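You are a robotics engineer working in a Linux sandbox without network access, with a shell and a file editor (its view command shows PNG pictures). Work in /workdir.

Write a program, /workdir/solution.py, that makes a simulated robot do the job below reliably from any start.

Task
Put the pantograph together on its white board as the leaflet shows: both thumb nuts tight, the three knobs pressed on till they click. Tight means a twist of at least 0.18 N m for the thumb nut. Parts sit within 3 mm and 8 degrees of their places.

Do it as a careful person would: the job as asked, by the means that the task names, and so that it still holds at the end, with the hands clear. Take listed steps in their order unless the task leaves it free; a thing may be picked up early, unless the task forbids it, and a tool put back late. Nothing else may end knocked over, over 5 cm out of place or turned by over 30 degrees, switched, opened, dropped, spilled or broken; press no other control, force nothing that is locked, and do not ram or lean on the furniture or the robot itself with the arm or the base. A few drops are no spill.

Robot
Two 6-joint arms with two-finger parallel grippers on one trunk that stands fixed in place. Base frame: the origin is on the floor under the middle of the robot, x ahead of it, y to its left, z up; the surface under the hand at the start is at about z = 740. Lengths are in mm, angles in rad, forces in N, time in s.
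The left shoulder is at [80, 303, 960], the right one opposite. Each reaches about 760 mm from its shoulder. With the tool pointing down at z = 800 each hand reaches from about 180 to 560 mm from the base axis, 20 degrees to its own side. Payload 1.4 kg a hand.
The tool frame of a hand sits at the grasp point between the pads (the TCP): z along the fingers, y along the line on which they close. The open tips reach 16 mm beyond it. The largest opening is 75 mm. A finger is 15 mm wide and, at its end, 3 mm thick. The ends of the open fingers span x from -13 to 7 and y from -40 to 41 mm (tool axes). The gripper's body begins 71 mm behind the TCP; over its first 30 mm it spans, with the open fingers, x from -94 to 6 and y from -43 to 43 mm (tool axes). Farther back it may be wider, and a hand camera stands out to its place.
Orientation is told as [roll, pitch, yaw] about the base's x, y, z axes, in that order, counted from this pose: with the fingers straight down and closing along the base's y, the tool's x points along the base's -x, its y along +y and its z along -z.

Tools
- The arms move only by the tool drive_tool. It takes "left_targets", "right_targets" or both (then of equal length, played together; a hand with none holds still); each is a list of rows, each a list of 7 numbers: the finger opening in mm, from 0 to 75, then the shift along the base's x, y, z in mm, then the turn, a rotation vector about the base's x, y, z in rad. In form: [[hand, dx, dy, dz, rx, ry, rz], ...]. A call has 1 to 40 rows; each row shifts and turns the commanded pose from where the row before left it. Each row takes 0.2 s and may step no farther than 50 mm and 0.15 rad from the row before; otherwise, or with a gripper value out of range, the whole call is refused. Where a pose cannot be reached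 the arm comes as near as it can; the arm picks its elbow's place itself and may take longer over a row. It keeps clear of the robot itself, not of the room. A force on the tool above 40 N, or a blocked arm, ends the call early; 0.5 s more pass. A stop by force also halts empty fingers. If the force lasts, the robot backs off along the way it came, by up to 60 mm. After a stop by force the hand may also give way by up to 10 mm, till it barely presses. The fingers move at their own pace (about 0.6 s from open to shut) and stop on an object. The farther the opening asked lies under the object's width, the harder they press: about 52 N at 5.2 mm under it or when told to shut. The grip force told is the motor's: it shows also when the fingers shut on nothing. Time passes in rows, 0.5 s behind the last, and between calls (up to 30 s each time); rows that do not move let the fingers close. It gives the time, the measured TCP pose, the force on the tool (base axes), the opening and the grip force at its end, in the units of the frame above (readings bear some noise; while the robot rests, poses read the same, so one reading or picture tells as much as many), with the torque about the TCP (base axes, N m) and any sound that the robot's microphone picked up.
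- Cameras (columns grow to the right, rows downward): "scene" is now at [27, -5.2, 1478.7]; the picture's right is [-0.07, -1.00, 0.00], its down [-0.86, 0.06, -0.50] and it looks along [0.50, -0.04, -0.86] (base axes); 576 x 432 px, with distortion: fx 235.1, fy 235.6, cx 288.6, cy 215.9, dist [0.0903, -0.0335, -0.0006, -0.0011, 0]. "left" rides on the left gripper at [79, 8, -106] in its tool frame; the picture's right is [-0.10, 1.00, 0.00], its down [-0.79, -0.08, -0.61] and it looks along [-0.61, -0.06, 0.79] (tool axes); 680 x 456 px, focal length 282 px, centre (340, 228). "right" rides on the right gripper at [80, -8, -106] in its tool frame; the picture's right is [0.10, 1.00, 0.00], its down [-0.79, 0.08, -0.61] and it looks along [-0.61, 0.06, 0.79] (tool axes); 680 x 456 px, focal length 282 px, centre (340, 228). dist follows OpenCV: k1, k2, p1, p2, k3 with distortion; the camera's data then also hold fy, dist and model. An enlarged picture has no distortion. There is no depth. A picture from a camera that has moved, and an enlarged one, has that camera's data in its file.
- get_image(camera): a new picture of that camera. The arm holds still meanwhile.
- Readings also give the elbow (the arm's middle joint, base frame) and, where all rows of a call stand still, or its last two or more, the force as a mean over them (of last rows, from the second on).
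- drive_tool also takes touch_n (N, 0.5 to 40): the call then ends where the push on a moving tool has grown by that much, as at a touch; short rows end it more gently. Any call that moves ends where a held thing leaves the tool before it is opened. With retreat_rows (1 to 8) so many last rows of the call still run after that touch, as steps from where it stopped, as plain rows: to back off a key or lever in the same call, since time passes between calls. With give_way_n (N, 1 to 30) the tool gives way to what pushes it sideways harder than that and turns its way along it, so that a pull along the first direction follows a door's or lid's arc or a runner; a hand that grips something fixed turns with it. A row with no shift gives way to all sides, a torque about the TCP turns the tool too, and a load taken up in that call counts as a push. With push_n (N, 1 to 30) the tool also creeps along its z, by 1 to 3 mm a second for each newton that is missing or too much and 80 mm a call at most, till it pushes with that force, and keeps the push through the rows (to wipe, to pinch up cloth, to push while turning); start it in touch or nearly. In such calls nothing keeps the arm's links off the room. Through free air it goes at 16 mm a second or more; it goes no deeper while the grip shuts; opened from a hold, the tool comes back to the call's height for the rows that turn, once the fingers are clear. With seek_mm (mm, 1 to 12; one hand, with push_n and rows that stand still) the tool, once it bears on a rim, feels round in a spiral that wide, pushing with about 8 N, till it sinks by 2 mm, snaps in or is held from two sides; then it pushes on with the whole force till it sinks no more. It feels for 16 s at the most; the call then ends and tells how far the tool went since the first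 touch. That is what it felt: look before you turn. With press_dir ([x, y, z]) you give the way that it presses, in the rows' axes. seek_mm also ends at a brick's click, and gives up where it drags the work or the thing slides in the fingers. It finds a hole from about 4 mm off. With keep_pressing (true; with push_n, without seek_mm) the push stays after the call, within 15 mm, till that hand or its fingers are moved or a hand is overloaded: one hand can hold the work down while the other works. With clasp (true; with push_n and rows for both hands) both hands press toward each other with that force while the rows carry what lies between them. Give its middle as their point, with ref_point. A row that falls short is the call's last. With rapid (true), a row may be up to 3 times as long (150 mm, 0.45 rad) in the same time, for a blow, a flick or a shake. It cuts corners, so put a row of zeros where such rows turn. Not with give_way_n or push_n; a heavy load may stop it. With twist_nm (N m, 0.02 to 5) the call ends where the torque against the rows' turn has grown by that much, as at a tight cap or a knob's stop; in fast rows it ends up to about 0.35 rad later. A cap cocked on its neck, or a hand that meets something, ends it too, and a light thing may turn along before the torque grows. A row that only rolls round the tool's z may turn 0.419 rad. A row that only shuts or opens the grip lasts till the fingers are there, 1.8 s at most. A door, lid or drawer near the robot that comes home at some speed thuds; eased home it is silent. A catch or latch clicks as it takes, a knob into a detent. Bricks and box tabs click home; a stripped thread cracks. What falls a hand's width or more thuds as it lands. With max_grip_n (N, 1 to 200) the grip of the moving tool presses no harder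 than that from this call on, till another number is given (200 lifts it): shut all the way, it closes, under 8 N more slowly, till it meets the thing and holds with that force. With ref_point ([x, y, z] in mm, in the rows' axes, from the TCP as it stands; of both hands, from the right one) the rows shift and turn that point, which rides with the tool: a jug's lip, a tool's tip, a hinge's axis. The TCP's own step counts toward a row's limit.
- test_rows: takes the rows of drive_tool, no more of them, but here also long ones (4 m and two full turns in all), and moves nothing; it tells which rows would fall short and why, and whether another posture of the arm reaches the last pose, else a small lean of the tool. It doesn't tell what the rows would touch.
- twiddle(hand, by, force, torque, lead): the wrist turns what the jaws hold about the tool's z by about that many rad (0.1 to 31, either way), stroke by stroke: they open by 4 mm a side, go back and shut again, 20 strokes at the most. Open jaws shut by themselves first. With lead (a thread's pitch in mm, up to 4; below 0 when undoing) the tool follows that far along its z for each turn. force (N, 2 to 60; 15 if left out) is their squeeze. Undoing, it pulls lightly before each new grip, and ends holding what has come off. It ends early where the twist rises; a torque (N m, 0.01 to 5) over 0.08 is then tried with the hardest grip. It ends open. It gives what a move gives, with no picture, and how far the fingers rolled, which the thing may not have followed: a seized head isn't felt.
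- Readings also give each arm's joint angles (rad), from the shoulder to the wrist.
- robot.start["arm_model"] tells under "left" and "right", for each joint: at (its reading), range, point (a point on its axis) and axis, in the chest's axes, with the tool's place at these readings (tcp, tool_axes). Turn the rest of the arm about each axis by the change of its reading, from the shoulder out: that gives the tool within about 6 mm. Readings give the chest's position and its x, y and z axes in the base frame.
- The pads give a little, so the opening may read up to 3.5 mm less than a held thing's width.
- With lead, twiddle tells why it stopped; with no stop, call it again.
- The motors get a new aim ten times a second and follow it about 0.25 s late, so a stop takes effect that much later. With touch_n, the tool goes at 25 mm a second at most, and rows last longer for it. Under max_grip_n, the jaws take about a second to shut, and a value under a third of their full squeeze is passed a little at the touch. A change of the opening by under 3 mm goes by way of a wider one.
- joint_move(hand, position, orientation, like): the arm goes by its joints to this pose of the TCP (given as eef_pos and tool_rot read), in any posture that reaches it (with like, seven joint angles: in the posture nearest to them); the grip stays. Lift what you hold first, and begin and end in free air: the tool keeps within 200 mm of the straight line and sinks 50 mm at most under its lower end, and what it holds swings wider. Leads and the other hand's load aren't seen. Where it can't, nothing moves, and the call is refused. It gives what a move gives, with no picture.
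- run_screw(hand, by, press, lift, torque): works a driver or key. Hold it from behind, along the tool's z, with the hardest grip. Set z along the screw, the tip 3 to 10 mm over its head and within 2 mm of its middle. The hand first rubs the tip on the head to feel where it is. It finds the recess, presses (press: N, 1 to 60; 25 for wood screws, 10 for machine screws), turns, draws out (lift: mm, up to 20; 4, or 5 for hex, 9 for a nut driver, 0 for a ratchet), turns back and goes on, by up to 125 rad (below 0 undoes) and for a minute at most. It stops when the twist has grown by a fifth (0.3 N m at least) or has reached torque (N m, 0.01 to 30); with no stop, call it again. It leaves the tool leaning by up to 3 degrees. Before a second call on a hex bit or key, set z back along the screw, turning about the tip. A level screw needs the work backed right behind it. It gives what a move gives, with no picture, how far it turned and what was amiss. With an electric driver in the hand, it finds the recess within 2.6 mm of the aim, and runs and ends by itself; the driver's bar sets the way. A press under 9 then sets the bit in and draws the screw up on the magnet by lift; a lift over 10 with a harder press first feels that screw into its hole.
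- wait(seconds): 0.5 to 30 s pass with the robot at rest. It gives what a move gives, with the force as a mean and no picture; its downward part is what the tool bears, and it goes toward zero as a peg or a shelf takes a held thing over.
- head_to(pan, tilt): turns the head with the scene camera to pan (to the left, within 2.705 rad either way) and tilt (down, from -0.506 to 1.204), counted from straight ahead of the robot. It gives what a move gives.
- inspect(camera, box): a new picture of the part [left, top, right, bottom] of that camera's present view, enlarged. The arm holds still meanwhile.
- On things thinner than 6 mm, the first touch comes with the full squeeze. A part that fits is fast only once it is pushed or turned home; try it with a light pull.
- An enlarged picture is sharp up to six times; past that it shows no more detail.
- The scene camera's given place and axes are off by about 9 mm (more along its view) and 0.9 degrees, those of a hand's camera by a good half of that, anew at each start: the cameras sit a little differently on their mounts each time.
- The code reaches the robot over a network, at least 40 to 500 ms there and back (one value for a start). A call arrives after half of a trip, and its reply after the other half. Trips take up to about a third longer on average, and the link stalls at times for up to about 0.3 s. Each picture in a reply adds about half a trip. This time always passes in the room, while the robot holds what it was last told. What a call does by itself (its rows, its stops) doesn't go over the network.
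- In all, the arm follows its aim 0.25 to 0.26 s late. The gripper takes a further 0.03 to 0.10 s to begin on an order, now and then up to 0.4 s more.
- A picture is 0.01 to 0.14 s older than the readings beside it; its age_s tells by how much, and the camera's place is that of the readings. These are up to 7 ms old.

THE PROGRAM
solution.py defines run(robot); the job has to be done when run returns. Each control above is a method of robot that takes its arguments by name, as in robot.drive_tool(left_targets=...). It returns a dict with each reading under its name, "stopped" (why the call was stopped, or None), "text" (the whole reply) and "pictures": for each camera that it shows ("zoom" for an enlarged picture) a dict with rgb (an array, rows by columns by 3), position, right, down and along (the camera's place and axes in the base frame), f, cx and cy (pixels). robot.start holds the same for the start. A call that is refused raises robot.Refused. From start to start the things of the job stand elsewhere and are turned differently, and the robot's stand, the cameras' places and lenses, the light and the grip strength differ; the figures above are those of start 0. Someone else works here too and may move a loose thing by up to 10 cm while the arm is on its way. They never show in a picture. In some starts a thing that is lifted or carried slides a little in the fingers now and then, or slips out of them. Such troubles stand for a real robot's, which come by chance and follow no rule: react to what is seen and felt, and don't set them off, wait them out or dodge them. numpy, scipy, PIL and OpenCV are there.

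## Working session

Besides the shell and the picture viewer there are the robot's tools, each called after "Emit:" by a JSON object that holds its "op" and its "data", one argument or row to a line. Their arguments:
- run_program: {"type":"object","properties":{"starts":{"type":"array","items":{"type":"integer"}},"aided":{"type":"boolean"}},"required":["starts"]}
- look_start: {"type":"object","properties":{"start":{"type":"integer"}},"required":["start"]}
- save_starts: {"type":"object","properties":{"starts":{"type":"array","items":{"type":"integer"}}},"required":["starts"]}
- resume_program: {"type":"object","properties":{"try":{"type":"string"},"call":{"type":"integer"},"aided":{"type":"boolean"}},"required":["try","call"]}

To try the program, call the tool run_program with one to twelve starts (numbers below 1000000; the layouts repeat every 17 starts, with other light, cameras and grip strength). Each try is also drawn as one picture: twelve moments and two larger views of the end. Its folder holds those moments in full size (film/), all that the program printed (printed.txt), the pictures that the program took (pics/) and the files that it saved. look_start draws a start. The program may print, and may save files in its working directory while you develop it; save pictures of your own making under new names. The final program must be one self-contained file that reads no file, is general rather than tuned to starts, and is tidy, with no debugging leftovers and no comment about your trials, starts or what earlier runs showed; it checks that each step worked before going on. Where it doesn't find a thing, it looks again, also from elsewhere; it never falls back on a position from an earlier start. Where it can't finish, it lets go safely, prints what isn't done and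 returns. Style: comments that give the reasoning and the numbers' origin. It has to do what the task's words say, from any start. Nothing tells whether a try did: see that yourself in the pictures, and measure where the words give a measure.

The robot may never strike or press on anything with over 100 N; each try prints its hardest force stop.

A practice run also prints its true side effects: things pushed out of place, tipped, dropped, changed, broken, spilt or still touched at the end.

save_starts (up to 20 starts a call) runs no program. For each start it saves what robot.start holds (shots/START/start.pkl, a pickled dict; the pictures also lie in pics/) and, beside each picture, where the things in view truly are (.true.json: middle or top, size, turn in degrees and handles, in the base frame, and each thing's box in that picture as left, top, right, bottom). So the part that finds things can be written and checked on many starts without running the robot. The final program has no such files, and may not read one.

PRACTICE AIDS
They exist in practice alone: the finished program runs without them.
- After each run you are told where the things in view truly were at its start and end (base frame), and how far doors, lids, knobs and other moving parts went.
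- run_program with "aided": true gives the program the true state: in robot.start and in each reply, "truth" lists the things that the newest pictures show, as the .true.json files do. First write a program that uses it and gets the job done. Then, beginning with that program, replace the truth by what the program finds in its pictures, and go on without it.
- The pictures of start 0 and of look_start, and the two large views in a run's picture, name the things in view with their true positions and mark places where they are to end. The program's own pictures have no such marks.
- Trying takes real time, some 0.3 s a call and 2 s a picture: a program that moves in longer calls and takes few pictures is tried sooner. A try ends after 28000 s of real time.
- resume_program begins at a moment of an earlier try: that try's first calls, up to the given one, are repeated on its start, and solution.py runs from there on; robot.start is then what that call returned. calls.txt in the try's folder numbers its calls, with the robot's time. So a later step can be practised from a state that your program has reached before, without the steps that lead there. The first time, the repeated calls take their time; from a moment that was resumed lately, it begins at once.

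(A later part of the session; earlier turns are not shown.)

```bash
cd /workdir/dev; cat p3*.py p4*.py
```

```text
# The sizes of the kit and of the gripper are measured ones (outlines fitted to close pictures).
TABLE = -14.0                           # the board is 14 thick
TABLE_HEIGHT = 740.0                    # the same in the base frame, as the task tells it
RAILS = TABLE + 12                      # the top of the rest on which the bars lie
STEP_X, STEP_Y = 94.43, 77.82           # from one joint of the pantograph to the next
HOLE_PITCH = np.hypot(STEP_X, STEP_Y)
JOINT = {name: np.array([-88.05 + i * STEP_X, j * STEP_Y]) for name, i, j in [
    ("anchor", 0, 2), ("near", 0, 0), ("lead", 0, -2), ("left", 1, 1), ("right", 1, -1), ("far", 2, 0)]}
POCKETS = ("far", "left", "right", "near")
FOOT_TOP, BAR_THICK = 20.0, 9.0
LOWER_TOP, UPPER_TOP = FOOT_TOP + BAR_THICK, FOOT_TOP + 2 * BAR_THICK


def pin(z0, z1, tip, at=(0, 0)):
    """A steel pin, 8 thick, that tapers to the radius tip."""
    return [lathe([(4, z0), (4, z1 - 2.8), (2.6 + 0.35 * tip, z1 - 1.4), (tip, z1)], "any", at=at),
            disc(tip, z1, "any", at=at)]


def foot(colour, height, tip):
    return [box(11, 11, 0, FOOT_TOP, colour, 0.8, bevel=0.9)] + pin(FOOT_TOP, height, tip)


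def knob(radius, colour):
    return [lathe([(radius, 0), (radius, 15.7), (0.85 * radius, 17.4), (0.5 * radius, 17.9), (0.1, 18)], colour, 0.6)]


def bar(holes):
    return ([box(holes[-1] + 13.8, 10, 0, BAR_THICK, "orange", 2.0, bevel=0.2)]
            + [disc(4.6, BAR_THICK, "hole", 0.8, (x, 0)) for x in holes])


BOARD = ([box(135, 195, -0.02, 0, "white", 4)]
         + [box(16.6, 16.6, 0, 5.6, "wood", 2, JOINT[name]) for name in POCKETS]
         + [lathe([(15.8, 0), (15.8, 5.2)], "dark", 2, JOINT["anchor"]),
            lathe([(10.8, 5.2), (10.8, FOOT_TOP)], "dark", 2, JOINT["anchor"])]
         + pin(FOOT_TOP, 40, 2.4, JOINT["anchor"]))

SHAPE = {
    "pivot foot": foot("red", 49, 2.4),
    "threaded foot": foot("blue", 50, 3.0),
    "long bar": bar([-HOLE_PITCH, 0, HOLE_PITCH]),
    "short bar": bar([-HOLE_PITCH / 2, HOLE_PITCH / 2]),
    "thumb nut": [lathe([(12.9, 4.2), (13.45, 5), (13.45, 15.2), (12.55, 16)], "brass"),
                  disc(12.55, 16, "any", 0.8), disc(4.33, 16, "hole", 0.6)],
    "pivot knob": knob(10, "red"),
    "anchor knob": knob(13.5, "dark"),
    "lead holder": [lathe([(1, 0), (4, 8), (4, 38)], "any"), lathe([(8, 38), (8, 58)], "any"),
                    disc(8, 58, "any", 0.8)] + pin(58, 71, 2.4),
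    "ring weight": [lathe([(13, 0), (13, 10)], "any"), disc(13, 10, "any", 0.8), disc(4.5, 10, "any", 0.6)],
    "holder block": [box(20, 20, 0, 44, "orange", 2.0, bevel=0.3)],
    # An A3 sheet that leans back by 30 degrees, as a flight of steps; its origin is on its lower edge.
    "leaflet": [box(5, 212, 0, 5 + 1.73 * (x + 5), None, at=(x, 0)) for x in range(0, 160, 10)],
}
SHEET = [Solid([(x + dx, y, z) for x, z in [(0, 3), (149, 260)] for y in (-210, 210) for dx in (0, 1)], "white", 8)]
ROUND = 36              # a thing looks the same in so many turns about its axis; this stands for any


class Thing:
    """A thing with its pose T. spotted is the line of sight to one that has fallen or moved, till it is seen from near."""

    def __init__(self, kind, T, spotted=None):
        self.kind, self.T, self.solids, self.spotted = kind, T, SHAPE[kind], spotted
        self.points = np.vstack([solid.points for solid in self.solids])
        self.turns = 2 if "bar" in kind else 4 if "foot" in kind or "block" in kind else ROUND
        bulk = self.solids[0].points if "foot" in kind else self.points
        self.middle = (bulk.min(0) + bulk.max(0)) / 2
        self.size = norm(self.points - self.middle, axis=1).max()

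    @property
    def centre(self):
        return apply(self.T, self.middle)

    def resting(self, T, z):
        """T, raised or lowered till the thing touches the height z."""
        return raised(T, z - apply(T, self.points)[:, 2].min())


def ground_at(p):
    return 0.0 if (abs(p[:2]) < (135, 195)).all() else TABLE


def finger(side, y=0.0):
    """One finger in the tool's frame: a blade with a straight front edge that thickens toward its root."""
    sections = []
    for z, front, thick in [(16, 4.3, 1.7), (15.5, 5.5, 2.1), (14, 6.1, 2.2), (6, 6.2, 3.6), (-2, 6.3, 4.9),
                            (-10, 6.4, 6.5), (-18, 6.5, 8.6), (-28, 6.6, 12.5), (-40, 7, 18), (-63, 7, 30)]:
        inner, back = 0.037 * (16 - z) - 0.1, -6 - 0.87 * (16 - z)
        sections.append([(x, side * (y + t), z) for x in (front, back) for t in (inner, thick)])
    return [Solid(np.vstack(sections[a:b + 1]), "dark" if b < 8 else None, 0.8)
            for a, b in [(0, 3), (3, 4), (4, 5), (5, 6), (6, 7), (7, 8), (8, 9)]]


FINGERS = {side: finger(side) for side in (-1, 1)}
PALM = [box(52, 56, -120, -59, None, at=(-43, 0))]
CAMERA_CASE = Solid([(x, y, z) for x, z in [(91, -97), (106, -117), (82, -135), (67, -115)] for y in (-25, 25)])
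HULL = np.vstack([PALM[0].points, CAMERA_CASE.points, [(x, y, 16) for x in (-6, 6) for y in (-20, 20)]])
# The robot stops its gripper 11 mm short of the plate that bears the arms, and of their pedestals.
# These are the plate (base frame) and the corners of the gripper that count, as test_rows tells them.
PLATE = [box(158.5, 430, 796, 854, None)]
SKIN = np.vstack([np.linspace(a, b, 8) * (1, side, 1) for side in (-1, 1) for a, b in [
    ((-98, 57, -52), (3, 58, -56)), ((3, 58, -56), (2, 40, -5)), ((2, 40, -5), (2, 38, 13)),
    ((3, 12, -72), (55, 12, -77)), ((55, 12, -77), (97, 17, -123))]])


def gripper(T, width):
    """The gripper as bodies that hide things."""
    return [(PALM, T)] + [(FINGERS[side], T @ pose([0, side * width / 2, 0])) for side in (-1, 1)]


# ---------------------------------------------------------------------------------------------
# Fitting shapes to pictures
# ---------------------------------------------------------------------------------------------

class Picture:
    """A picture without distortion, with the pose of its camera (x right, y down, z ahead)."""

    def __init__(self, data, camera):
        self.rgb, self.f, self.camera = data["rgb"], data["f"], camera
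        self.centre = np.array([data["cx"], data["cy"]]) - 0.5      # pixels' middles are whole numbers
        self.size = np.array(self.rgb.shape[1::-1])

    def placed(self, camera):
        """The same picture with its camera given in another frame."""
        other = copy.copy(self)
        other.camera = camera
        return other

    def project(self, points):
        """Pixels and depths of points."""
        local = (points - self.camera[:3, 3]) @ self.camera[:3, :3]
        return local[..., :2] / np.maximum(local[..., 2:], 1) * self.f + self.centre, local[..., 2]

    def holds(self, points, margin=4):
        pixels, depth = self.project(points)
        return (depth > 20) & (pixels > margin).all(-1) & (pixels < self.size - 1 - margin).all(-1)

    def on_plane(self, pixels, z):
        """Where the rays through these pixels reach the height z."""
        rays = np.c_[(pixels - self.centre) / self.f, np.ones(len(pixels))] @ self.camera[:3, :3].T
        return self.camera[:3, 3] + rays * ((z - self.camera[2, 3]) / rays[:, 2:])

    def blurred(self, sigma):
        return cv2.GaussianBlur(self.rgb.astype(np.float32), (0, 0), sigma)


def told_camera(data):
    """The pose of a camera in the base frame, as the robot tells it."""
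    return pose(data["position"], from_axes(data["right"], data["down"], data["along"]))


def sample(image, pixels):
    return cv2.remap(image, pixels.astype(np.float32), None, cv2.INTER_LINEAR, borderMode=cv2.BORDER_REPLICATE)


def hidden(points, eye, bodies):
    """Which points cannot be seen from eye for the bodies, given as (solids, pose) pairs."""
    covered = np.zeros(len(points), bool)
    for solids, T in bodies:
        back = inv(T)
        local, local_eye = apply(back, points), apply(back, eye)
        for solid in solids:
            if solid.hides:
                covered |= solid.covers(local, local_eye)
    return covered


class Edges:
    """The outline of a body that one picture should show."""

    def __init__(self, picture, solids, T, others):
        self.picture = picture
        eye = picture.camera[:3, 3]
        local_eye = apply(inv(T), eye)
        drawn = [solid for solid in solids if solid.colour]
        outlines = [solid.outline(local_eye) for solid in drawn]
        points, normals = (np.vstack(column) for column in zip(*outlines))
        colours = np.repeat([solid.colour for solid in drawn], [len(o[0]) for o in outlines])
        keep = picture.holds(apply(T, points))
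        points, normals, colours = points[keep], normals[keep], colours[keep]
        world, outward = apply(T, points), normals @ T[:3, :3].T
        ahead = unit(eye - world)
        # An edge counts if no other piece of the body hides it, no other body comes within 2 px
        # of it, and nothing of the same colour lies behind it.
        margin = outward * (0.3 + 2 * picture.project(world)[1] / picture.f)[:, None]
        beside = np.vstack([world + margin + 2.5 * ahead, world - margin + 2.5 * ahead])
        lost = hidden(world + 0.1 * outward + 0.6 * ahead, eye, [(solids, T)])
        lost |= hidden(beside, eye, others).reshape(2, -1).any(0)
        for colour in set(colours) - {"any", "hole"}:
            alike = [([solid for solid in body if solid.colour == colour], at) for body, at in [(solids, T), *others]]
            lost[colours == colour] |= hidden((world + 0.5 * outward - 100 * ahead)[colours == colour], eye, alike)
        self.points, self.normals = points[~lost], normals[~lost]
        self.steps = np.array([STEP[colour] for colour in colours[~lost]], np.float32)

    def linear(self, T):
        """Pixels, their outward directions, and how far a twist of T moves them that way."""
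        world, normals = apply(T, self.points), self.normals @ T[:3, :3].T
        pixels, depth = self.picture.project(world)
        line = (normals @ self.picture.camera[:3, :3])[:, :2]
        gain = normals * (self.picture.f / np.maximum(depth * norm(line, axis=1), 1))[:, None]
        return pixels, unit(line), np.c_[gain, np.cross(world - T[:3, 3], gain)]

    @staticmethod
    def contrast(inside, outside, steps):
        step = np.log((inside + 12) / (outside + 12))       # 12 grey levels keep dark noise down
        return np.where(steps.any(-1), (step * steps).sum(-1), 0.5 * norm(step, axis=-1))

    def rate(self, T, twists, reach):
        """For each twist of T, how well the colours reach px to both sides of the outline agree."""
        some = slice(None, None, len(self.points) // 120 + 1)
        outward = self.linear(T)[1][some] * reach
        turns = Rotation.from_rotvec(twists[:, 3:]).as_matrix() @ T[:3, :3]
        world = self.points[some] @ turns.transpose(0, 2, 1) + (T[:3, 3] + twists[:, :3])[:, None]
        pixels = self.picture.project(world)[0]
        image = self.picture.blurred(min(reach / 2, 3))
        contrast = self.contrast(sample(image, pixels - outward), sample(image, pixels + outward), self.steps[some])
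        return np.tanh(contrast / 0.35).clip(-0.2, 1).mean(1) * len(self.points)

    def search(self, T, reach):
        """For each point the offset (px) of the best edge within reach, its worth (0 to 1), its row of gains."""
        pixels, outward, gains = self.linear(T)
        s = np.arange(-int(reach) - 3, int(reach) + 4)
        lines = pixels[:, None] + outward[:, None] * s[None, :, None]
        along = (outward[:, ::-1] * [1.5, -1.5])[:, None]
        image = self.picture.blurred(0.7)
        profile = sum(sample(image, lines + k * along) for k in (-1, 0, 1)) / 3
        slope = norm(profile[:, 2:] - profile[:, :-2], axis=2)
        before, here, after = slope[:, :-2], slope[:, 1:-1], slope[:, 2:]
        contrast = self.contrast(profile[:, :-4], profile[:, 4:], self.steps[:, None])
        worth = np.tanh(np.maximum(contrast - 0.03, 0) / 0.15) * (here >= before) * (here > after)
        offset = s[2:-2] + 0.5 * (before - after) / np.minimum(before - 2 * here + after, -1e-6)
        best = (worth * np.exp(-0.5 * (s[2:-2] / reach) ** 2)).argmax(1)
        rows = np.arange(len(best))
        return offset[rows, best] * (worth[rows, best] > 0), worth[rows, best], gains


class Fit:
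    """The pose T of a body, fitted to pictures.

    guess is trusted as far as spread says: standard deviations of a twist, or a matrix whose
    columns are such twists. others are the bodies that may hide it. support is the share of its
    visible outline on which an edge was found, count the number of points of that outline, and
    doubt the standard deviations that remain.
    """

    def __init__(self, pictures, solids, guess, spread, others=()):
        self.spread = np.diag(spread) if np.ndim(spread) == 1 else spread
        self.T, self.guess, self.support, self.count = guess, guess, 0.0, 0
        self.doubt = norm(self.spread, axis=1)
        self.x = np.zeros(self.spread.shape[1])             # the answer in units of the spread
        for stage in (self.roughly, self.finely, self.finely):
            edges = [Edges(picture, solids, self.T, others) for picture in pictures]
            self.edges = [e for e in edges if len(e.points)]
            if sum(len(e.points) for e in self.edges) < 12:
                self.support = 0.0
                break
            stage()

    def take(self, x):
        self.x, self.T = x, moved(self.guess, self.spread @ x)

    def roughly(self):
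        """Draw poses at random, ever closer round the best ones, till they agree to a pixel or two."""
        random = np.random.default_rng(0)
        gains = np.vstack([e.linear(self.guess)[2] for e in self.edges]) @ self.spread
        best, scatter = np.zeros((1, len(self.x))), np.eye(len(self.x)) * 1.2
        for _ in range(7):
            blur = np.sqrt(((gains @ scatter) ** 2).sum(1).mean())
            if blur < 1.2:
                break
            draws = best[random.integers(len(best), size=500)] + random.normal(size=(500, len(self.x))) @ scatter.T
            draws = np.vstack([best, draws])
            reach = np.clip(blur / 3, 1.5, 20)
            score = sum(e.rate(self.guess, draws @ self.spread.T, reach) for e in self.edges) / len(gains)
            best = draws[np.argsort(0.002 * (draws ** 2).sum(1) - score)[:14]]
            scatter = np.linalg.cholesky(0.5 * np.cov(best.T) + 0.04 * scatter @ scatter.T)
        self.take(best[0])

    def finely(self):
        """Robust least squares on the nearest edges."""
        for reach in (5, 2.5) if self.count == 0 else (2.5,):
            offset, worth, gains = (np.concatenate(c) for c in zip(*(e.search(self.T, reach) for e in self.edges)))
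            # The shapes are true to about 0.1 mm, an edge is found to about 0.3 px.
            noise = np.hypot(0.3, 0.1 * norm(gains[:, :3], axis=1))
            A, step = gains @ self.spread, np.zeros(len(self.x))
            for width in (reach / 2, reach / 4, 0, 0):
                miss = (offset - A @ step) / np.maximum(width, noise)
                weight = worth / (1 + miss ** 2) / (2 * noise) ** 2     # neighbours err alike: count one in four
                normal = A.T @ (A * weight[:, None]) + np.eye(len(step))
                step = np.linalg.solve(normal, A.T @ (weight * offset) - self.x)
            self.take(self.x + step)
        self.found = (worth > 0.15) & (abs(offset - A @ step) < 2.5 * noise)
        self.support, self.count = self.found.mean(), len(offset)
        self.covariance = self.spread @ inv(normal) @ self.spread.T
        self.doubt = np.sqrt(np.diag(self.covariance))


def spread_about(T, frame, deviations):
    """The spread of T if it shifts along and turns about the axes of another frame."""
    axes = frame[:3, :3]
    lever = np.cross(axes.T, T[:3, 3] - frame[:3, 3]).T
    return np.block([[axes, lever], [np.zeros((3, 3)), axes]]) * deviations


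def best_of(fits):
    return max(fits, key=attrgetter("support"))


def spread_of(thing, T, shift, angle):
    """The spread of a thing at T that may have shifted, and turned about its middle."""
    middle = T @ pose(thing.middle)
    return spread_about(T, middle, [shift, shift, shift, angle, angle, angle * (thing.turns != ROUND)])


def attitudes(thing):
    """The ways up in which a fallen thing may lie, at most 0.8 rad apart. A bar falls flat."""
    if "bar" in thing.kind:
        return [thing.T[:3, :3] @ rot([0, pitch, 0]) for pitch in (0, -0.12, 0.12, -0.25, 0.25)]
    rings = [(0, 1, 3), (0.8, 6, 2), (np.pi / 2, 12, 1), (2.35, 6, 1), (np.pi, 1, 1)]
    return [rot([0, 0, 2 * np.pi * i / yaws]) @ rot([0, tilt, 0]) @ rot([0, 0, np.pi / 2 * j / spins])
            for tilt, yaws, spins in rings for i in range(yaws) for j in range(spins if thing.turns == 4 else 1)]


def fit_fallen(pictures, thing, depth, others):
    """Fit a thing that lies any way up, within about depth along the line on which it was spotted."""
    def fit(T, shift, angle):
        angle = min(angle, 2.5 * shift / thing.points[:, 0].max())
        spread = np.c_[spread_of(thing, T, shift, angle), np.r_[thing.spotted * depth * shift / 4, 0, 0, 0]]
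        return Fit(pictures, thing.solids, T, spread, others)

    fits = [fit(pose(thing.centre - R @ thing.middle, R), 4, 0.22) for R in attitudes(thing)]
    return best_of(fit(rough.T, 1.2, 0.08) for rough in sorted(fits, key=attrgetter("support"))[-5:])
```

```bash
cd /workdir/dev; cat p5*.py p6*.py
```

```text
# ---------------------------------------------------------------------------------------------
# An arm
# ---------------------------------------------------------------------------------------------

PINCH = 10.0                            # things are held this far beyond the TCP, 6 from the tips
JOINTS = [0, 1, 3, 4, 5, 6]             # the readings list a seventh joint that these arms lack
STIFFNESS = np.array([80, 80, 80, 10, 10, 10.0])        # N m per rad: the told torque over the lag
LAG = np.array([4, 4, 5, 5, 5, 6]) / 1000               # rad by which friction holds a joint back,
DRAG = np.array([0, 1.3, 0.5, 0, 0, 0]) / 1000          # and more for each N m that it bears
QUIVER = np.array([20, 36, -30, 22, 20, 22]) / 1000     # rad that surely break a joint loose
# How far the readings may be off: the joints' zeros (rad), their give under the arm's weight
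# (rad per N m), the fingers on the wrist (mm, rad), and the base as seen from the board (mm).
ERROR_SIZES = np.r_[0.02, 0.025, 0.025, 0.06, 0.06, 0.06, 0, 0.001, 0.001, 0.006, 0.006, 0,
                    [1.5] * 3, [0.008] * 3, 15, 15, 4]
USUAL_GIVE = np.array([0, 1.3, 0.8, 11, 11, 0]) / 1000
PLAY = np.array([2, 1, 1, 2, 2.5, 2.5]) / 1000          # rad of a joint that no model foretells


class Chain:
    """The kinematics of an arm as the robot tells them, in the base frame."""

    def __init__(self, start, side):
        model = start["arm_model"][side]
        chest = pose(start["chest position"], from_axes(*start["chest axes"]))
        self.at, self.limits, points, axes = (np.array(model[key])[JOINTS] for key in ("at", "range", "point", "axis"))
        self.points, self.axes = apply(chest, points), unit(axes) @ chest[:3, :3].T
        self.tool = chest @ pose(model["tcp"], from_axes(*model["tool_axes"]))
        self.upper, self.fore = np.diff(self.points[1:4], axis=0)
        self.bend = angle_about(self.axes[2], self.upper, self.fore)
        self.limits[2, 0] = self.at[2] - self.bend + 0.3        # a straighter arm does not come to rest

    def forward(self, q):
        """The tool's pose, its Jacobian, and the torques of the arm's weight (guessed masses)."""
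        T, points, axes = np.eye(4), np.zeros((6, 3)), np.zeros((6, 3))
        for i, (point, axis) in enumerate(zip(self.points, self.axes)):
            points[i], axes[i] = apply(T, point), T[:3, :3] @ axis
            R = rot(axis * (q[i] - self.at[i]))
            T = T @ pose(point - R @ point, R)
        T = T @ self.tool
        centres = np.vstack([(points[:-1] + points[1:]) / 2, apply(T, [-35, 0, -100])])
        levers = np.triu([[0, 1.3, 1.0, 0.45, 0.4, 0.7]] * 6)[..., None] * (centres - points[:, None])
        load = dot(axes, np.cross(levers.sum(1), [0, 0, -9.81e-3]))
        return T, np.vstack([np.cross(axes, T[:3, 3] - points).T, axes.T]), load

    def inverse(self, T):
        """The joint angles for one pose or an array of them.

        The first joint swings a plane in which the next three bend, and the last two axes cross
        in it. Beyond the reach the elbow comes out straight, which is outside its limits.
        """
        p, (up, pitch, _, _, side, roll) = self.points, self.axes
        move = T @ inv(self.tool)
        R = move[..., :3, :3]
        wrist = p[5] + roll * dot(roll, p[4] - p[5])
        goal = R @ wrist + move[..., :3, 3] - p[0]
        swing = angle_about(up, wrist - p[0], goal)
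        goal, new_roll, rolled_side = (turn(up, -swing, v) for v in (goal, R @ roll, R @ side))
        new_side = unit(np.cross(pitch, new_roll)) * np.sign(dot(side, np.cross(pitch, roll)))
        nod = angle_about(pitch, side, new_side)
        span = goal + p[0] - turn(pitch, nod, wrist - p[3]) - p[1]
        a, b = norm(self.upper), norm(self.fore)
        elbow = np.arccos(np.clip((dot(span, span) - a * a - b * b) / (2 * a * b), -1, 1)) - self.bend
        shoulder = angle_about(pitch, self.upper + turn(pitch, elbow, self.fore), span)
        return self.at + np.stack([swing, shoulder, elbow, nod - shoulder - elbow,
                                   angle_about(new_side, turn(pitch, nod, roll), new_roll),
                                   angle_about(new_roll, new_side, rolled_side)], -1)

    def margin(self, q):
        """How far the joints are from their nearest limit."""
        return np.minimum(q - self.limits[:, 0], self.limits[:, 1] - q).min(-1)

    def clip(self, q):
        return q.clip(self.limits[:, 0] + 0.005, self.limits[:, 1] - 0.005)

    def room(self, q):
        """How much nearer the robot would let the gripper come to its own body."""
        points = apply(self.forward(q)[0], SKIN)
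        plate = norm(points - points.clip(PLATE[0].points.min(0), PLATE[0].points.max(0)), axis=1)
        pedestal = norm(points - np.minimum(self.points[0], points + [np.inf, np.inf, 0]), axis=1) - 39
        return min(plate.min(), pedestal.min(), norm(points - self.points[1], axis=1).min() - 44) - 11


class Arm:
    """An arm that learns from sightings where its fingers truly are, and brings them to a pose."""

    def __init__(self, robot, side):
        self.robot, self.side, self.chain = robot, side, Chain(robot.start, side)
        self.sightings, self.opening, self.clicks = [], 75.0, 0
        self.held, self.in_hand = None, None                         # a thing, and its pose in the tool's frame
        self.told_base = pose([-400, 0, TABLE - TABLE_HEIGHT])       # any frame on the table does till the board is found
        self.set_errors(np.zeros(len(ERROR_SIZES)))
        self.read(robot.start)
        self.aim = self.q

    # The model of the errors

    def set_errors(self, errors):
        self.errors = errors
        self.forget_place()
        self.zeros, give, shift, twist, stand = np.split(errors * ERROR_SIZES, [6, 12, 15, 18])
        self.give, self.tip, self.base = give + USUAL_GIVE, pose(shift, rot(twist)), pose(stand) @ self.told_base

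    def forget_place(self):
        """Drop the corrections (of the joints, of the position) that hold only where they were seen."""
        self.local, self.drift = np.zeros(6), np.zeros(3)

    def model(self, q):
        """The true pose at the readings q, and its derivatives by the errors (the Jacobian first)."""
        load = self.chain.forward(q + self.zeros)[2]
        T, jacobian, _ = self.chain.forward(q + self.zeros + self.give * load + self.local)
        T = pose(self.drift) @ self.base @ T @ self.tip
        jacobian = np.kron(np.eye(2), self.base[:3, :3]) @ jacobian
        return T, np.c_[jacobian, jacobian * load, np.kron(np.eye(2), T[:3, :3]), np.eye(6, 3)]

    def refit(self, rounds):
        """Least squares of the errors on all sightings; once there are enough, odd ones count less."""
        self.forget_place()
        for _ in range(rounds):
            normal, pull = np.eye(len(self.errors)), -self.errors
            for q, T, blur in self.sightings:
                expected, slopes = self.model(q)
                play = slopes[:, :6] * PLAY
                miss, weight, A = gap(expected, T), inv(blur + play @ play.T), slopes * ERROR_SIZES
                if len(self.sightings) > 6:
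                    weight = weight / (1 + miss @ weight @ miss / 25)
                normal, pull = normal + A.T @ weight @ A, pull + A.T @ weight @ miss
            self.set_errors(self.errors + np.linalg.solve(normal, pull))

    def learn(self, seen, covariance):
        """Take in that the fingers are now seen at this pose."""
        self.sightings.append((self.q, seen, covariance))
        self.refit(3 if len(self.sightings) < 6 else 1)
        # What the model still misses here is put down to the joints, till the arm travels on.
        expected, slopes = self.model(self.q)
        play = slopes[:, :6] * 2 * PLAY
        self.local = 2 * PLAY * (play.T @ np.linalg.solve(covariance + play @ play.T, gap(expected, seen)))

    def roughly(self, T):
        """The readings for one true pose or an array of them, but for the give."""
        return self.chain.inverse(inv(pose(self.drift) @ self.base) @ T @ inv(self.tip)) - self.zeros

    def margin(self, T):
        return self.chain.margin(self.roughly(T))

    def joints_for(self, T):
        """The readings for a true pose, which is moved ahead if it lies too near the robot's body."""
        q = self.roughly(T)
        while self.chain.room(q) < 6:
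            T = pose([3, 0, 0]) @ T
            q = self.roughly(T)
        if self.chain.margin(q) < -0.08:
            raise Trouble(f"the {self.side} arm cannot reach {T[:3, 3].round()}")
        for _ in range(2):
            now, slopes = self.model(q)
            q = q + np.linalg.solve(slopes[:, :6], gap(now, T))
        return self.chain.clip(q)

    # Readings

    def reading(self, name):
        return np.array(self.reply[f"{self.side}_{name}"])

    @property
    def T(self):
        return self.model(self.q)[0]

    @property
    def width(self):
        return float(self.reading("width"))

    def read(self, reply):
        """Take in a reply. The joint angles are worked out from the pose, which is read more finely."""
        self.reply = reply
        R = Rotation.from_euler("xyz", self.reading("tool_rot")).as_matrix() @ DOWN
        self.q = self.chain.inverse(pose(self.reading("eef_pos"), R))
        self.clicks += any(sound in str(reply.get("heard")) for sound in ("click", "snap"))

    # Long moves

    def send(self, steps, **options):
        rows = [[float(self.opening), *map(float, step)] for step in steps]
        self.read(self.robot.drive_tool(**{f"{self.side}_targets": rows}, **options))

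    def drive(self, aims, **options):
        """Send the joints through these aims, one a row. Returns whether nothing stopped them."""
        commands, steps = [self.chain.forward(q)[0] for q in [self.aim, *aims]], []
        for step in map(gap, commands, commands[1:]):
            pieces = int(max(norm(step[:3]) / 49, norm(step[3:]) / 0.148)) + 1      # a row's limits
            steps += [step / pieces] * pieces
        for first in range(0, len(steps), 40):
            self.send(steps[first:first + 40], **options)
            stopped = self.reply["stopped"] or "out of reach" in self.reply["text"]
            if stopped:
                break
        self.aim = self.q if stopped else aims[-1]
        if self.held and (self.width < 2 or "left the tool" in str(stopped)):
            kind, self.held = self.held.kind, None
            raise Trouble(f"the {kind} has slipped out of the fingers")
        return not stopped

    def settle(self, way):
        """Follow the way through free air and come to rest at its end.

        Friction stops the joints millimetres short. A quiver that dies away leaves each near the
        middle of its dead band, and what then remains is taken to be an offset of the command.
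        """
        q = way[-1]
        for _ in range(4):
            if not self.drive([*way, *(self.chain.clip(q + QUIVER * (-1) ** k * (1 - k / 13)) for k in range(14))]):
                raise Trouble(self.reply["stopped"] or f"the {self.side} arm came too near the robot's body")
            way, miss = [], gap(self.T, self.model(q)[0])
            self.trim()
            if norm(miss[:3] * [1, 1, 0.5]) < 3:
                break

    def trim(self):
        """Put most of what the joints miss of their aim down to an offset of the command."""
        self.aim = self.aim + 0.6 * (self.q - self.aim)

    def shift(self, q):
        """A short move through free air."""
        rows = int(norm(gap(self.T, self.model(q)[0]) * [1, 1, 1, 200, 200, 200]) / 15) + 2
        self.settle(np.linspace(self.aim, q, rows)[1:])

    @property
    def lag(self):
        return LAG + DRAG * abs(self.chain.forward(self.q)[2])

    def rise(self, height):
        """Go straight up. The aims lead by the joints' lags, or friction would bend the way."""
        aims = np.array([self.joints_for(raised(self.T, z)) for z in np.linspace(0, height, int(height / 5) + 2)])
        self.drive(self.chain.clip(aims + self.lag * np.tanh((aims[-1] - aims[0]) / height / 0.001)))

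    def relax(self):
        """Stop pressing on whatever the hand touches."""
        self.drive(np.linspace(self.aim, self.q, 4)[1:])

    def grip(self, opening):
        """Move the fingers; a row of nothing else lasts till they are there."""
        self.opening = opening
        self.send(np.zeros((2, 6)))

    def bearing_down(self, q, force):
        """What to add to the aims so that the soft joints press straight down, and not sideways."""
        T, slopes = self.model(q)
        down = np.array([0, 0, -force / 1000])
        return np.r_[down, np.cross(PINCH * T[:3, 2], down)] @ slopes[:, :6] / STIFFNESS

    # Fine moves. The elbow and the first joint move in jerks of some millimetres, so they are left
    # to stick. The shoulder goes up and down, and the wrist, with its short lever, does the aiming.

    @property
    def focus(self):
        """The point that is aimed, in the tool's frame: the bottom of what it holds."""
        return self.in_hand[:3, 3] if self.held else np.array([0, 0, PINCH])

    def off(self, goal):
        return apply(self.T, self.focus) - apply(goal, self.focus)

    def hover(self, q, goal, height=0.0):
        """The joint angles near q from which the shoulder alone swings the hand down by height to goal."""
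        q, fine = q.copy(), [1, 3, 4, 5]
        for _ in range(2):
            T, slopes = self.model(q)
            rates = slopes[:3, fine] + np.cross(slopes[3:, fine].T, T[:3, :3] @ self.focus).T
            miss = np.r_[apply(goal, self.focus) - apply(T, self.focus), gap(T, goal)[5]]
            q[fine] += np.linalg.solve(np.vstack([rates, slopes[5, fine]]), miss)
        q[1] += height / rates[2, 0]
        return self.chain.clip(q)

    def nudge(self, q):
        """One step to q. A joint that is on its way keeps its lag, so one that sticks is pulled ever harder."""
        way = np.sign(q - self.q) * (abs(q - self.q) > 0.0015)
        ahead = way * np.clip(way * (self.aim - self.q), 0.8 * self.lag, self.lag + 0.012)
        aim = self.chain.clip(np.where(way, q + ahead, self.aim))
        return self.drive(np.linspace(self.aim, aim, int(abs(q - self.q).max() / 0.008) + 2)[1:])

    def align(self, goal):
        """Aim the wrist so that the shoulder's swing leads to goal; returns by how many rad it was off."""
        misses = []
        for _ in range(4):
            need = (self.hover(self.q, goal) - self.q) * [0, 0, 0, 1, 1, 1]
            misses.append(abs(need).max())
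            if misses[-1] < 0.0025:                         # half a millimetre
                break
            self.nudge(self.q + need)
        say('  align',np.array(misses)*1e3)
        return misses[0]

    def steer(self, goal, height, stride=3.5, through=None):
        """Go down or up to that height over goal, or till something is touched; returns the height reached.

        Down to the height through, if given, the wrist stays aimed at that point of the way.
        """
        now = self.off(goal)[2]
        down = np.sign(now - height)
        while down * (now - height) > 0.7:
            left = abs(now - height)
            then = now - down * np.clip(left - 4, np.clip(left, 1.5, 3), stride)
            mark = through if through is not None and now > through - 1 else then
            free = self.nudge(self.hover(self.q, raised(goal, mark), then - mark))
            before, now = now, self.off(goal)[2]
            say('    st',self.off(goal),(self.aim-self.q)*1e3,round(self.lag[1]*1e3))
            # A shoulder that lags 0.01 rad more than friction explains presses with 2 or 3 N.
            if not free or (down * (before - now) < 0.7 and down * (self.aim - self.q)[1] > self.lag[1] + 0.01):
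                break
        return now


# ---------------------------------------------------------------------------------------------
# A hand with its camera
# ---------------------------------------------------------------------------------------------

SAFE = 82.0             # 10 mm above the tallest thing, the lead holder in its bar
BACK = 105.0            # farther back than this the leaflet may be in the way
FRONT = 250.0           # nearer than this to the robot's axis its own body may be


def tool_at(p, yaw=0.0, lean=0.0):
    """A tool pose that closes level; it leans about that line, the fingers pointing outward."""
    return pose(p, rot([0, 0, yaw]) @ rot([0, -lean, 0]) @ DOWN)


def around(low, high, heights=(TABLE, 60)):
    """The corners of a region."""
    return np.array([(x, y, z) for x in (low[0], high[0]) for y in (low[1], high[1]) for z in heights], float)


def enlarge(robot, name, view, points):
    """A new picture of the part of a camera's view in which the points lie."""
    pixels = view.project(points)[0]
    half = view.size / 2 * np.clip((np.ptp(pixels, axis=0) / view.size).max(), 1 / 6, 1)
    middle = np.clip((pixels.min(0) + pixels.max(0)) / 2, half, view.size - half)
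    reply = robot.inspect(camera=name, box=np.r_[middle - half, middle + half].round().astype(int).tolist())
    return Picture(reply["pictures"]["zoom"], view.camera)


class Hand(Arm):
    def __init__(self, robot, side, things):
        super().__init__(robot, side)
        self.things, self.parked = things, False
        self.outward = 1 if side == "left" else -1
        self.mount = self.told_mount = inv(self.chain.forward(self.q)[0]) @ told_camera(robot.start["pictures"][side])

    def bearing(self, p):
        """The direction from the shoulder to p."""
        way = p[:2] - apply(self.base, self.chain.points[0])[:2]
        return np.arctan2(way[1], way[0])

    def bodies(self, but=None):
        """All that may hide something from this hand's camera."""
        if self.held:
            self.held.T = self.T @ self.in_hand
        bodies = [(thing.solids, thing.T) for thing in self.things if thing is not but] + [(PLATE, self.base)]
        return bodies + gripper(self.T, self.width) + [(BOARD, np.eye(4))] * (but is not BOARD)

    # Looking

    def view(self):
        """A picture of the hand's camera, taken anew if the arm has swayed since its last reading."""
        for _ in range(4):
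            data = self.robot.get_image(camera=self.side)["pictures"][self.side]
            if norm(gap(self.chain.forward(self.q)[0] @ self.told_mount, told_camera(data))[:3]) < 1.5:
                break
            self.drive([self.aim] * 3)
        return Picture(data, self.T @ self.mount)

    def close_up(self, view, thing, T, margin):
        """The view, and an enlarged one of the thing at the pose T."""
        low, high = thing.points.min(0) - margin, thing.points.max(0) + margin
        if "bar" in thing.kind:     # only the piece before the fingers is near enough to tell more
            middle = apply(inv(T) @ self.T, [20, 0, PINCH])[0]
            low[0], high[0] = middle - 35, middle + 35
        return [view, enlarge(self.robot, self.side, view, apply(T, around(low, high, (low[2], high[2]))))]

    def fix(self, view):
        """Correct the arm and the view by the board in it."""
        doubt = np.repeat([4, 0.012], 3) * (1 + 4 / (1 + len(self.sightings) / 2))
        fit = Fit([view], BOARD, np.eye(4), spread_about(np.eye(4), view.camera, doubt), self.bodies(BOARD))
        if fit.support > 0.6 and fit.count > 60:
            seen = inv(fit.T) @ view.camera @ inv(self.mount)
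            carry = spread_about(seen, np.eye(4), np.ones(6))
            self.learn(seen, carry @ fit.covariance @ carry.T + np.diag(np.repeat([0.15, 0.001], 3) ** 2))
            view.camera = self.T @ self.mount

    def find_mount(self, views):
        """Where the camera sits on the hand, from the open fingers in its pictures."""
        fingers = finger(-1, self.width / 2) + finger(1, self.width / 2)
        spread = spread_about(np.eye(4), self.mount, [4, 4, 6, 0.005, 0.005, 0.005])
        fits = [Fit([view.placed(self.mount)], fingers, np.eye(4), spread) for view in views]
        best = sorted(fits, key=attrgetter("support"))[-3:]
        return inv(moved(np.eye(4), np.median([gap(np.eye(4), fit.T) for fit in best], 0))) @ self.mount

    def calibrate(self, base):
        """Look at the board from poses that between them bend every joint both ways."""
        self.told_base, views = base, []
        self.set_errors(self.errors)
        for x, y, z, roll, lean in [(0, 60, 150, 0, 0.2), (-30, 80, 110, -1.4, 0), (-20, 110, 110, 1.4, 0),
                                    (20, 0, 110, 0.9, 0.45), (40, -50, 110, 0, 0.5), (-20, -20, 110, -0.9, 0.45)]:
            p = np.array([x, y * self.outward, z])
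            self.travel(self.lenient(tool_at(p, self.bearing(p) + roll * self.outward, lean), 0.25))
            views.append(self.view())
            self.fix(views[-1])
        if len(self.sightings) < 4:
            raise Trouble(f"the {self.side} hand's camera does not find the board")
        mount = self.find_mount(views)
        change, self.mount = self.mount @ inv(mount), mount
        self.sightings = [(q, T @ change, blur) for q, T, blur in self.sightings]
        self.refit(4)

    # Travelling

    def lenient(self, T, margin=0.02):
        """T, leaning outward by as little as it takes to reach it."""
        axis = rot([0, 0, self.bearing(T[:3, 3])]) @ [0, -1, 0]
        options = np.array([pose(T[:3, 3], rot(axis * lean) @ T[:3, :3]) for lean in np.arange(0, 0.9, 0.015)])
        return options[np.minimum(self.margin(options), margin).argmax()]

    def aloft(self, T):
        """T, raised till the gripper and what it holds pass over everything."""
        points = HULL if not self.held else np.vstack([HULL, apply(self.in_hand, self.held.points)])
        return raised(T, max(0, SAFE - apply(T, points)[:, 2].min()))

    def doorway(self, p):
        """The point clear of the leaflet and of the robot's body from which the arm goes straight to p."""
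        p = p - max(p[0] - BACK, 0) * np.array([1, np.tan(self.bearing(p)), 0])
        return np.r_[max(p[0], self.base[0, 3] + FRONT), p[1:]]

    def way_to(self, goal):
        """Joint angles that lead up, across and down to goal, starting and ending each leg gently."""
        self.forget_place()
        start, q0, q1 = self.T, self.q, self.joints_for(goal)
        up, over = self.aloft(start)[:3, 3], self.aloft(goal)[:3, 3]
        corners = np.array([up, self.doorway(up), self.doorway(over), over] if norm(over - up) > 40 else [up, over])
        marks = np.r_[0, np.cumsum(norm(np.diff(corners, axis=0), axis=1))]

        def shares(rows):
            return (1 - np.cos(np.linspace(0, np.pi, int(rows) + 2)[1:])) / 2

        poses = [raised(start, s * (up[2] - start[2, 3])) for s in shares((up[2] - start[2, 3]) / 20)]
        for s in shares(max(marks[-1] / 28, abs(q1 - q0).max() / 0.09)):
            p = [np.interp(s * marks[-1], marks, column) for column in corners.T]
            poses.append(self.aloft(pose(p, self.model(q0 + s * (q1 - q0))[0][:3, :3])))
        poses += [raised(goal, (1 - s) * (over[2] - goal[2, 3])) for s in shares((over[2] - goal[2, 3]) / 15)]
        return [self.joints_for(self.lenient(T)) for T in poses]

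    def travel(self, goal):
        self.parked = False
        self.settle(self.way_to(goal))

    def park(self):
        """Go beside the shoulder, out of the head camera's view and of the other arm's way."""
        if not self.parked:
            self.parked = self.drive(self.way_to(self.told_base @ tool_at([220, 540 * self.outward, 930], self.outward)))
```

```bash
cd /workdir/dev; cat p7*.py p8*.py
```

```text
# ---------------------------------------------------------------------------------------------
# Finding things with the head camera
# ---------------------------------------------------------------------------------------------

YAWS = np.radians(np.arange(-90, 90, 3))
# The materials' log(R / G) and log(B / G), less those of the white board.
TINTS = {"table": (-0.24, -0.09), "blue": (-0.46, 0.48), "red": (0.92, -0.07), "wood": (0.3, -0.39),
         "brass": (0.24, -0.82), "grey": (0, 0.06)}
# How many there are of each kind, its tint, and half its size from above. What could pass for a
# piece of another thing comes after that thing.
KIT = {"long bar": (2, "wood", (136, 11)), "short bar": (2, "wood", (75, 11)), "holder block": (1, "wood", (24, 24)),
       "pivot foot": (2, "red", (13, 13)), "threaded foot": (2, "blue", (13, 13)), "pivot knob": (2, "red", (11, 11)),
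       "thumb nut": (2, "brass", (13, 13)), "anchor knob": (1, "grey", (14, 14)), "ring weight": (1, "grey", (13, 13)),
       "lead holder": (1, "grey", (30, 7))}


class TopView:
    """Pictures redrawn as one seen from above, true for what lies at the height z."""

    def __init__(self, pictures, z, low, high, cell):
        xs, ys = (np.arange(a, b, cell) for a, b in zip(low, high))
        self.cell, self.places = cell, np.stack(np.meshgrid(xs, ys, [z], indexing="ij"), -1)[:, :, 0]
        self.eye = pictures[0].camera[:3, 3]
        self.seen, self.colour = np.zeros(self.places.shape[:2], bool), np.zeros(self.places.shape, np.float32)
        for picture in pictures:
            held = picture.holds(self.places, 1)
            self.colour[held] = np.log(sample(picture.blurred(0.8), picture.project(self.places)[0]) + 12)[held]
            self.seen |= held

    def at_height(self, points, z):
        """Where the lines of sight through the points reach the height z."""
        return self.eye + (points - self.eye) * (z - self.eye[2]) / (points[..., 2:] - self.eye[2])

    def within(self, points):
        """The cells within the convex outline of the points."""
        cells = (self.at_height(points, self.places[0, 0, 2]) - self.places[0, 0]) / self.cell
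        outline = cv2.convexHull(np.int32(cells[:, 1::-1].round()))
        return cv2.fillConvexPoly(np.zeros(self.seen.shape, np.uint8), outline, 1) > 0

    def rectangles(self, feature, half, yaws, border, least):
        """Poses at which the feature fills a rectangle and not its border, best first."""
        reach = int((norm(half) + border) / self.cell) + 1
        offsets = np.stack(np.meshgrid(*[np.arange(-reach, reach + 1) * self.cell] * 2, indexing="ij"), -1)
        scores = []
        for yaw in yaws:
            outside = (abs(offsets @ rot([0, 0, yaw])[:2, :2]) - half).max(-1)
            inner, rim = outside < 0, (outside >= 0) & (outside < border)
            scores.append(cv2.filter2D(np.float32(feature * self.seen), -1, inner / inner.sum() - rim / rim.sum(),
                                       borderType=cv2.BORDER_CONSTANT))
        score, best = np.max(scores, 0), np.argmax(scores, 0)
        while score.max() > least:
            at = np.unravel_index(score.argmax(), score.shape)
            T = upright(self.places[at], yaws[best[at]])
            yield T
            score[self.within(apply(T, around(-np.add(half, border), np.add(half, border), [0])))] = 0


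class Head:
    """The scene camera, once it has found the board."""

    def __init__(self, robot):
        self.robot = robot
        for pan, tilt in [(0, 1.05), (0.3, 0.95), (-0.3, 0.95), (0, 1.2)]:
            robot.head_to(pan=pan, tilt=tilt)
            if self.find_board():
                return
        raise Trouble("the board is not to be seen")

    def find_board(self):
        data = self.robot.get_image(camera="scene")["pictures"]["scene"]
        told = told_camera(data)
        view = Picture(data, raised(told, TABLE - TABLE_HEIGHT))
        low, high = (100, -480), (800, 480)                 # where the arms can work
        top = TopView([enlarge(self.robot, "scene", view, around(low, high))], 0, low, high, 5)
        pale = top.colour.min(-1)
        pale = np.clip(pale - np.median(pale[top.seen]), 0, 1)
        for guess in islice(top.rectangles(pale, (135, 195), YAWS, 25, 0), 3):
            close = enlarge(self.robot, "scene", view, apply(guess, around((-165, -225), (165, 225))))
            fit = max((Fit([close], BOARD, guess @ upright([0, 0, 0], yaw), [6, 6, 10, 0.015, 0.015, 0.03])
                       for yaw in (0, np.pi)), key=lambda fit: fit.support)
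            if fit.support > 0.7:
                self.view = view.placed(inv(fit.T) @ view.camera)
                self.base = inv(upright([*guess[:2, 3], TABLE_HEIGHT - TABLE], yaw_of(fit.T)))
                return True
        return False

    def enlarge(self, low, high, heights=(TABLE, 60)):
        return enlarge(self.robot, "scene", self.view, around(low, high, heights))

    def find_leaflet(self):
        """The leaflet stands behind the board, where a hand could brush it."""
        picture = self.enlarge((135, -260), (400, 260), (TABLE, 270))
        fits = [Fit([picture], SHEET, upright([x, 0, TABLE], yaw), [15, 20, 0, 0, 0, 0.08])
                for x in (195, 235) for yaw in (-0.15, 0, 0.15)]
        return Thing("leaflet", max(fits, key=lambda fit: fit.support).T, placed=True)

    def survey(self, things):
        """Find all loose things anew, in pictures that cover what the hands reach round the board."""
        things[:] = [thing for thing in things if thing.placed]
        Survey([self.enlarge((x, y), (x + 310, y + 400)) for x in (-240, 30) for y in (-560, -200, 160)], things, self.base)


class Survey:
    """Adds to things what the pictures show: patches of the right tint to which the right shape fits."""

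    def __init__(self, pictures, things, base):
        self.pictures, self.things, self.fixed = pictures, things, [(PLATE, base), (BOARD, np.eye(4))]
        top = self.top = TopView(pictures, 0, (-240, -560), (340, 560), 2)
        colour = top.colour - np.percentile(top.colour[top.within(BOARD[0].points)], 65, axis=0)
        tint = colour[..., ::2] - colour[..., 1:2]
        nearest = norm(tint[:, :, None] - np.array(list(TINTS.values())), axis=-1).argmin(-1)
        masks = {name: nearest == i for i, name in enumerate(TINTS)}
        masks["grey"] &= colour[..., 1] < -0.45             # darker than the board in a shadow
        self.open = top.within(top.places[cv2.blur(np.float32(masks["table"]), (7, 7)) > 0.55])
        for solids, T in [(BOARD[1:], np.eye(4))] + [(thing.solids, thing.T) for thing in things]:
            self.strike_out(solids, T)
        for kind, (count, tint, half) in KIT.items():
            missing = count - sum(thing.kind == kind for thing in things)
            if missing:
                spots = top.rectangles(masks[tint] & self.open, half, YAWS if half[0] > half[1] else [0], 8, 0.25)
                self.take(kind, missing, [self.best_fit(kind, spot) for spot in islice(spots, missing + 5)])

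    def strike_out(self, solids, T):
        for solid in solids:
            self.open &= ~self.top.within(apply(T, solid.points))

    def fit(self, kind, guess, spread):
        pictures = sorted(self.pictures, key=lambda p: abs(p.project(guess[:3, 3])[0] / p.size - 0.5).max())
        others = self.fixed + [(thing.solids, thing.T) for thing in self.things]
        return Fit(pictures[:4 if "bar" in kind else 1], SHAPE[kind], guess, spread, others)

    def best_fit(self, kind, spot):
        grounds, yaws, turn = [0 if (abs(spot[:2, 3]) < (135, 195)).all() else TABLE], [0], 0
        if "bar" in kind:
            grounds, yaws, turn = [RAILS] + grounds, [yaw_of(spot)], 0.02
        elif "foot" in kind or "block" in kind:
            yaws, turn = [-0.52, 0, 0.52], 0.25
        places = [(*self.top.at_height(spot[:3, 3], z + SHAPE[kind][0].centre[2])[:2], z) for z in grounds]
        fits = [self.fit(kind, upright(p, yaw), [4, 4, 0.5, 0, 0, turn]) for p in places for yaw in yaws]
        return max(fits, key=lambda fit: fit.support)

    def take(self, kind, missing, fits):
        taken = []
        say('   cand',kind,[(round(float(f.support),2),*f.T[:3,3].round().tolist()) for f in fits if f.support>.45])
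        for fit in sorted(fits, key=lambda fit: -fit.support):
            if fit.support > 0.6 and len(taken) < missing and all(norm(gap(T, fit.T)[:3]) > 15 for T in taken):
                taken.append(fit.T)
                self.things.append(Thing(kind, fit.T))
                self.strike_out(SHAPE[kind], fit.T)
                if kind == "holder block" and not any(thing.kind == "lead holder" for thing in self.things):
                    self.take("lead holder", 1, [self.fit("lead holder", raised(fit.T, 6), [0.7, 0.7, 0.5, 0.01, 0.01, 0])])


# ---------------------------------------------------------------------------------------------
# Choosing hands and grasps
# ---------------------------------------------------------------------------------------------

# For each kind: its width where it is held, and the height of the fingertips above its bottom.
HOLD = {"pivot foot": (8, 24), "threaded foot": (8, 24), "long bar": (20, 1), "short bar": (20, 1),
        "thumb nut": (27, 3.5), "pivot knob": (20, 4), "anchor knob": (27, 4), "lead holder": (16, 42),
        "ring weight": (26, 1.5)}
GAPE = 16.0             # the fingers open this much wider than the thing
EASY_LEAN = 0.22        # the wrist is then right above the fingertips, and a push does not bend it
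DETOUR = 1.2            # the cost of setting a thing down on the way, in the units of Planner.costs


def gripper_points(width):
    """Points a few mm apart on the fingers, the palm and the camera, in the tool's frame."""
    points = [(x, side * (width / 2 + t), z) for z in np.arange(16, -60, -4.0) for side in (-1, 1)
              for x in np.linspace(6, -6 - 0.87 * (16 - z), 4 + int(16 - z) // 8)
              for t in (0, np.interp(-z, [-16, 18, 63], [2, 9, 30]))]
    points += [(x, y, -59) for x in np.linspace(-95, 9, 12) for y in np.linspace(-56, 56, 13)]
    points += [(x, y, z) for x, z in [(67, -115), (79, -106), (91, -97), (99, -107), (106, -117)] for y in range(-25, 26, 10)]
    return np.array(points)


def grasps(thing):
    """Poses of the tool in the thing's frame, as an array [grasp, equal turn], and their leans."""
    kind, turns, tips = thing.kind, thing.turns, HOLD[thing.kind][1]
    yaws = np.radians(np.arange(0, 90, 10)) if turns == 4 else [0]
    # A long bar is held just behind its middle hole, which the camera then sees.
    shift = {"long bar": 26, "short bar": -8}.get(kind, 0)
    options = [(lean, yaw) for lean in EASY_LEAN + 0.075 * np.arange(-7, 10) for yaw in yaws]
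    poses = [tool_at([shift, 0, tips + 6 * np.cos(lean) + 5 * abs(np.sin(lean))], yaw, lean) @ pose([1, 0, -PINCH])
             for lean, yaw in options]
    equal = [upright([0, 0, 0], 2 * np.pi * k / turns) for k in range(turns)]
    return np.array(equal)[None] @ np.array(poses)[:, None], np.array(options)[:, 0]


class Planner:
    """Rates the grasps of one thing among the others."""
    CELL, CORNER, CELLS = 2.0, np.array([-500, -800]), (550, 800)
    TIGHT = {2: np.inf, 4: 1.2, 7: 0.5, 11: 0.25}           # the cost of coming nearer than so many mm

    def __init__(self, thing, things):
        self.thing = thing
        self.grasps, self.leans = grasps(thing)
        self.points = gripper_points(HOLD[thing.kind][0] + GAPE)
        self.others = [(other.solids, other.T) for other in things if other is not thing]
        # All moves near things are straight up or down, so a map of heights tells what is free.
        heights = np.full(self.CELLS, TABLE, np.float32)
        pieces = [apply(T, solid.points) for solids, T in self.others + [(BOARD, np.eye(4))] for solid in solids]
        for points in sorted(pieces, key=lambda points: points[:, 2].max()):
            cv2.fillConvexPoly(heights, cv2.convexHull(np.int32(self.cells(points))[::-1].T.copy()), points[:, 2].max())
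        self.widened = {r: cv2.dilate(heights, cv2.getStructuringElement(cv2.MORPH_ELLIPSE, (r | 1, r | 1)))
                        for r in self.TIGHT}

    def cells(self, points):
        cells = ((points[..., :2] - self.CORNER) / self.CELL).round().astype(int).clip(0, np.array(self.CELLS) - 1)
        return cells[..., 0], cells[..., 1]

    def crowding(self, points):
        """The cost of the nearest approach of each set of points to the other things."""
        cells = self.cells(points)
        return sum(np.where((points[..., 2] < self.widened[r][cells] - 1).any(-1), cost, 0) for r, cost in self.TIGHT.items())

    def costs(self, hand, T):
        """For each grasp and equal turn, how awkward it is for the hand with the thing at T."""
        tools = T @ self.grasps
        q = hand.roughly(tools)
        able = np.minimum(hand.chain.margin(q), hand.margin(raised(tools, 45))) > 0.02
        able &= (abs(q[..., 5]) < 1.9) & (tools[..., 2, 2] < -0.5)
        cost = 2.5 * np.maximum(1 - q[..., 2], 0) + 0.1 * q[..., 5] ** 2 + 0.5 * (q[..., 4] - np.pi / 2) ** 2
        cost[~able] = np.inf
        for index in zip(*np.nonzero(able)):
            cost[index] += self.crowding(apply(tools[index], self.points))
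            if T[0, 3] - hand.base[0, 3] < FRONT + 100:
                room = hand.chain.room(q[index])
                cost[index] += 15 / room - 0.3 * min(1, 50 / room) if room > 7 else np.inf
        eyes = (tools[able] @ hand.mount)[:, :3, 3]
        cost[able] += 1.5 * hidden(eyes, apply(T, self.thing.middle + [0, 0, 5]), self.others)
        return cost

    def leg(self, hand, starts, ends, strain):
        """The best grasp for both ends of a carry: its cost, the hand, the grasp as at each end."""
        total = starts.min(1) + ends.min(1) + strain * abs(self.leans - EASY_LEAN)
        best = total.argmin()
        return total[best], hand, self.grasps[best, starts[best].argmin()], self.grasps[best, ends[best].argmin()]

    def plan(self, hands, target, stops, strain):
        """The next carry toward target: hand, grasp to take it with, grasp to leave it with, and where.

        That is the target itself, or else one of the stops, from which it goes on with another grasp
        or hand. strain is the cost of leaning at the target, for each rad.
        """
        starts = {hand: self.costs(hand, self.thing.T) for hand in hands}
        ends = {hand: self.costs(hand, target) for hand in hands}
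        first = itemgetter(0)
        plans = [(*self.leg(hand, starts[hand], ends[hand], strain), target) for hand in hands]
        least = (min(self.leg(hand, starts[hand], np.zeros((1, 1)) * self.leans[:, None], 1)[0] for hand in hands)
                 + min(self.leg(hand, ends[hand], np.zeros((1, 1)) * self.leans[:, None], strain)[0] for hand in hands))
        for stop in stops if min(plans, key=first)[0] > least + DETOUR else []:
            if self.crowding(apply(stop, self.thing.points)) == 0:
                there = {hand: self.costs(hand, stop) for hand in hands}
                to = min((self.leg(hand, starts[hand], there[hand], 1) for hand in hands), key=first)
                on = min((self.leg(hand, there[hand], ends[hand], strain) for hand in hands), key=first)
                plans.append((to[0] + on[0] + DETOUR, *to[1:], stop))
        cost, *plan = min(plans, key=first)
        if cost == np.inf:
            raise Trouble(f"no hand can get at the {self.thing.kind}")
        return plan
```

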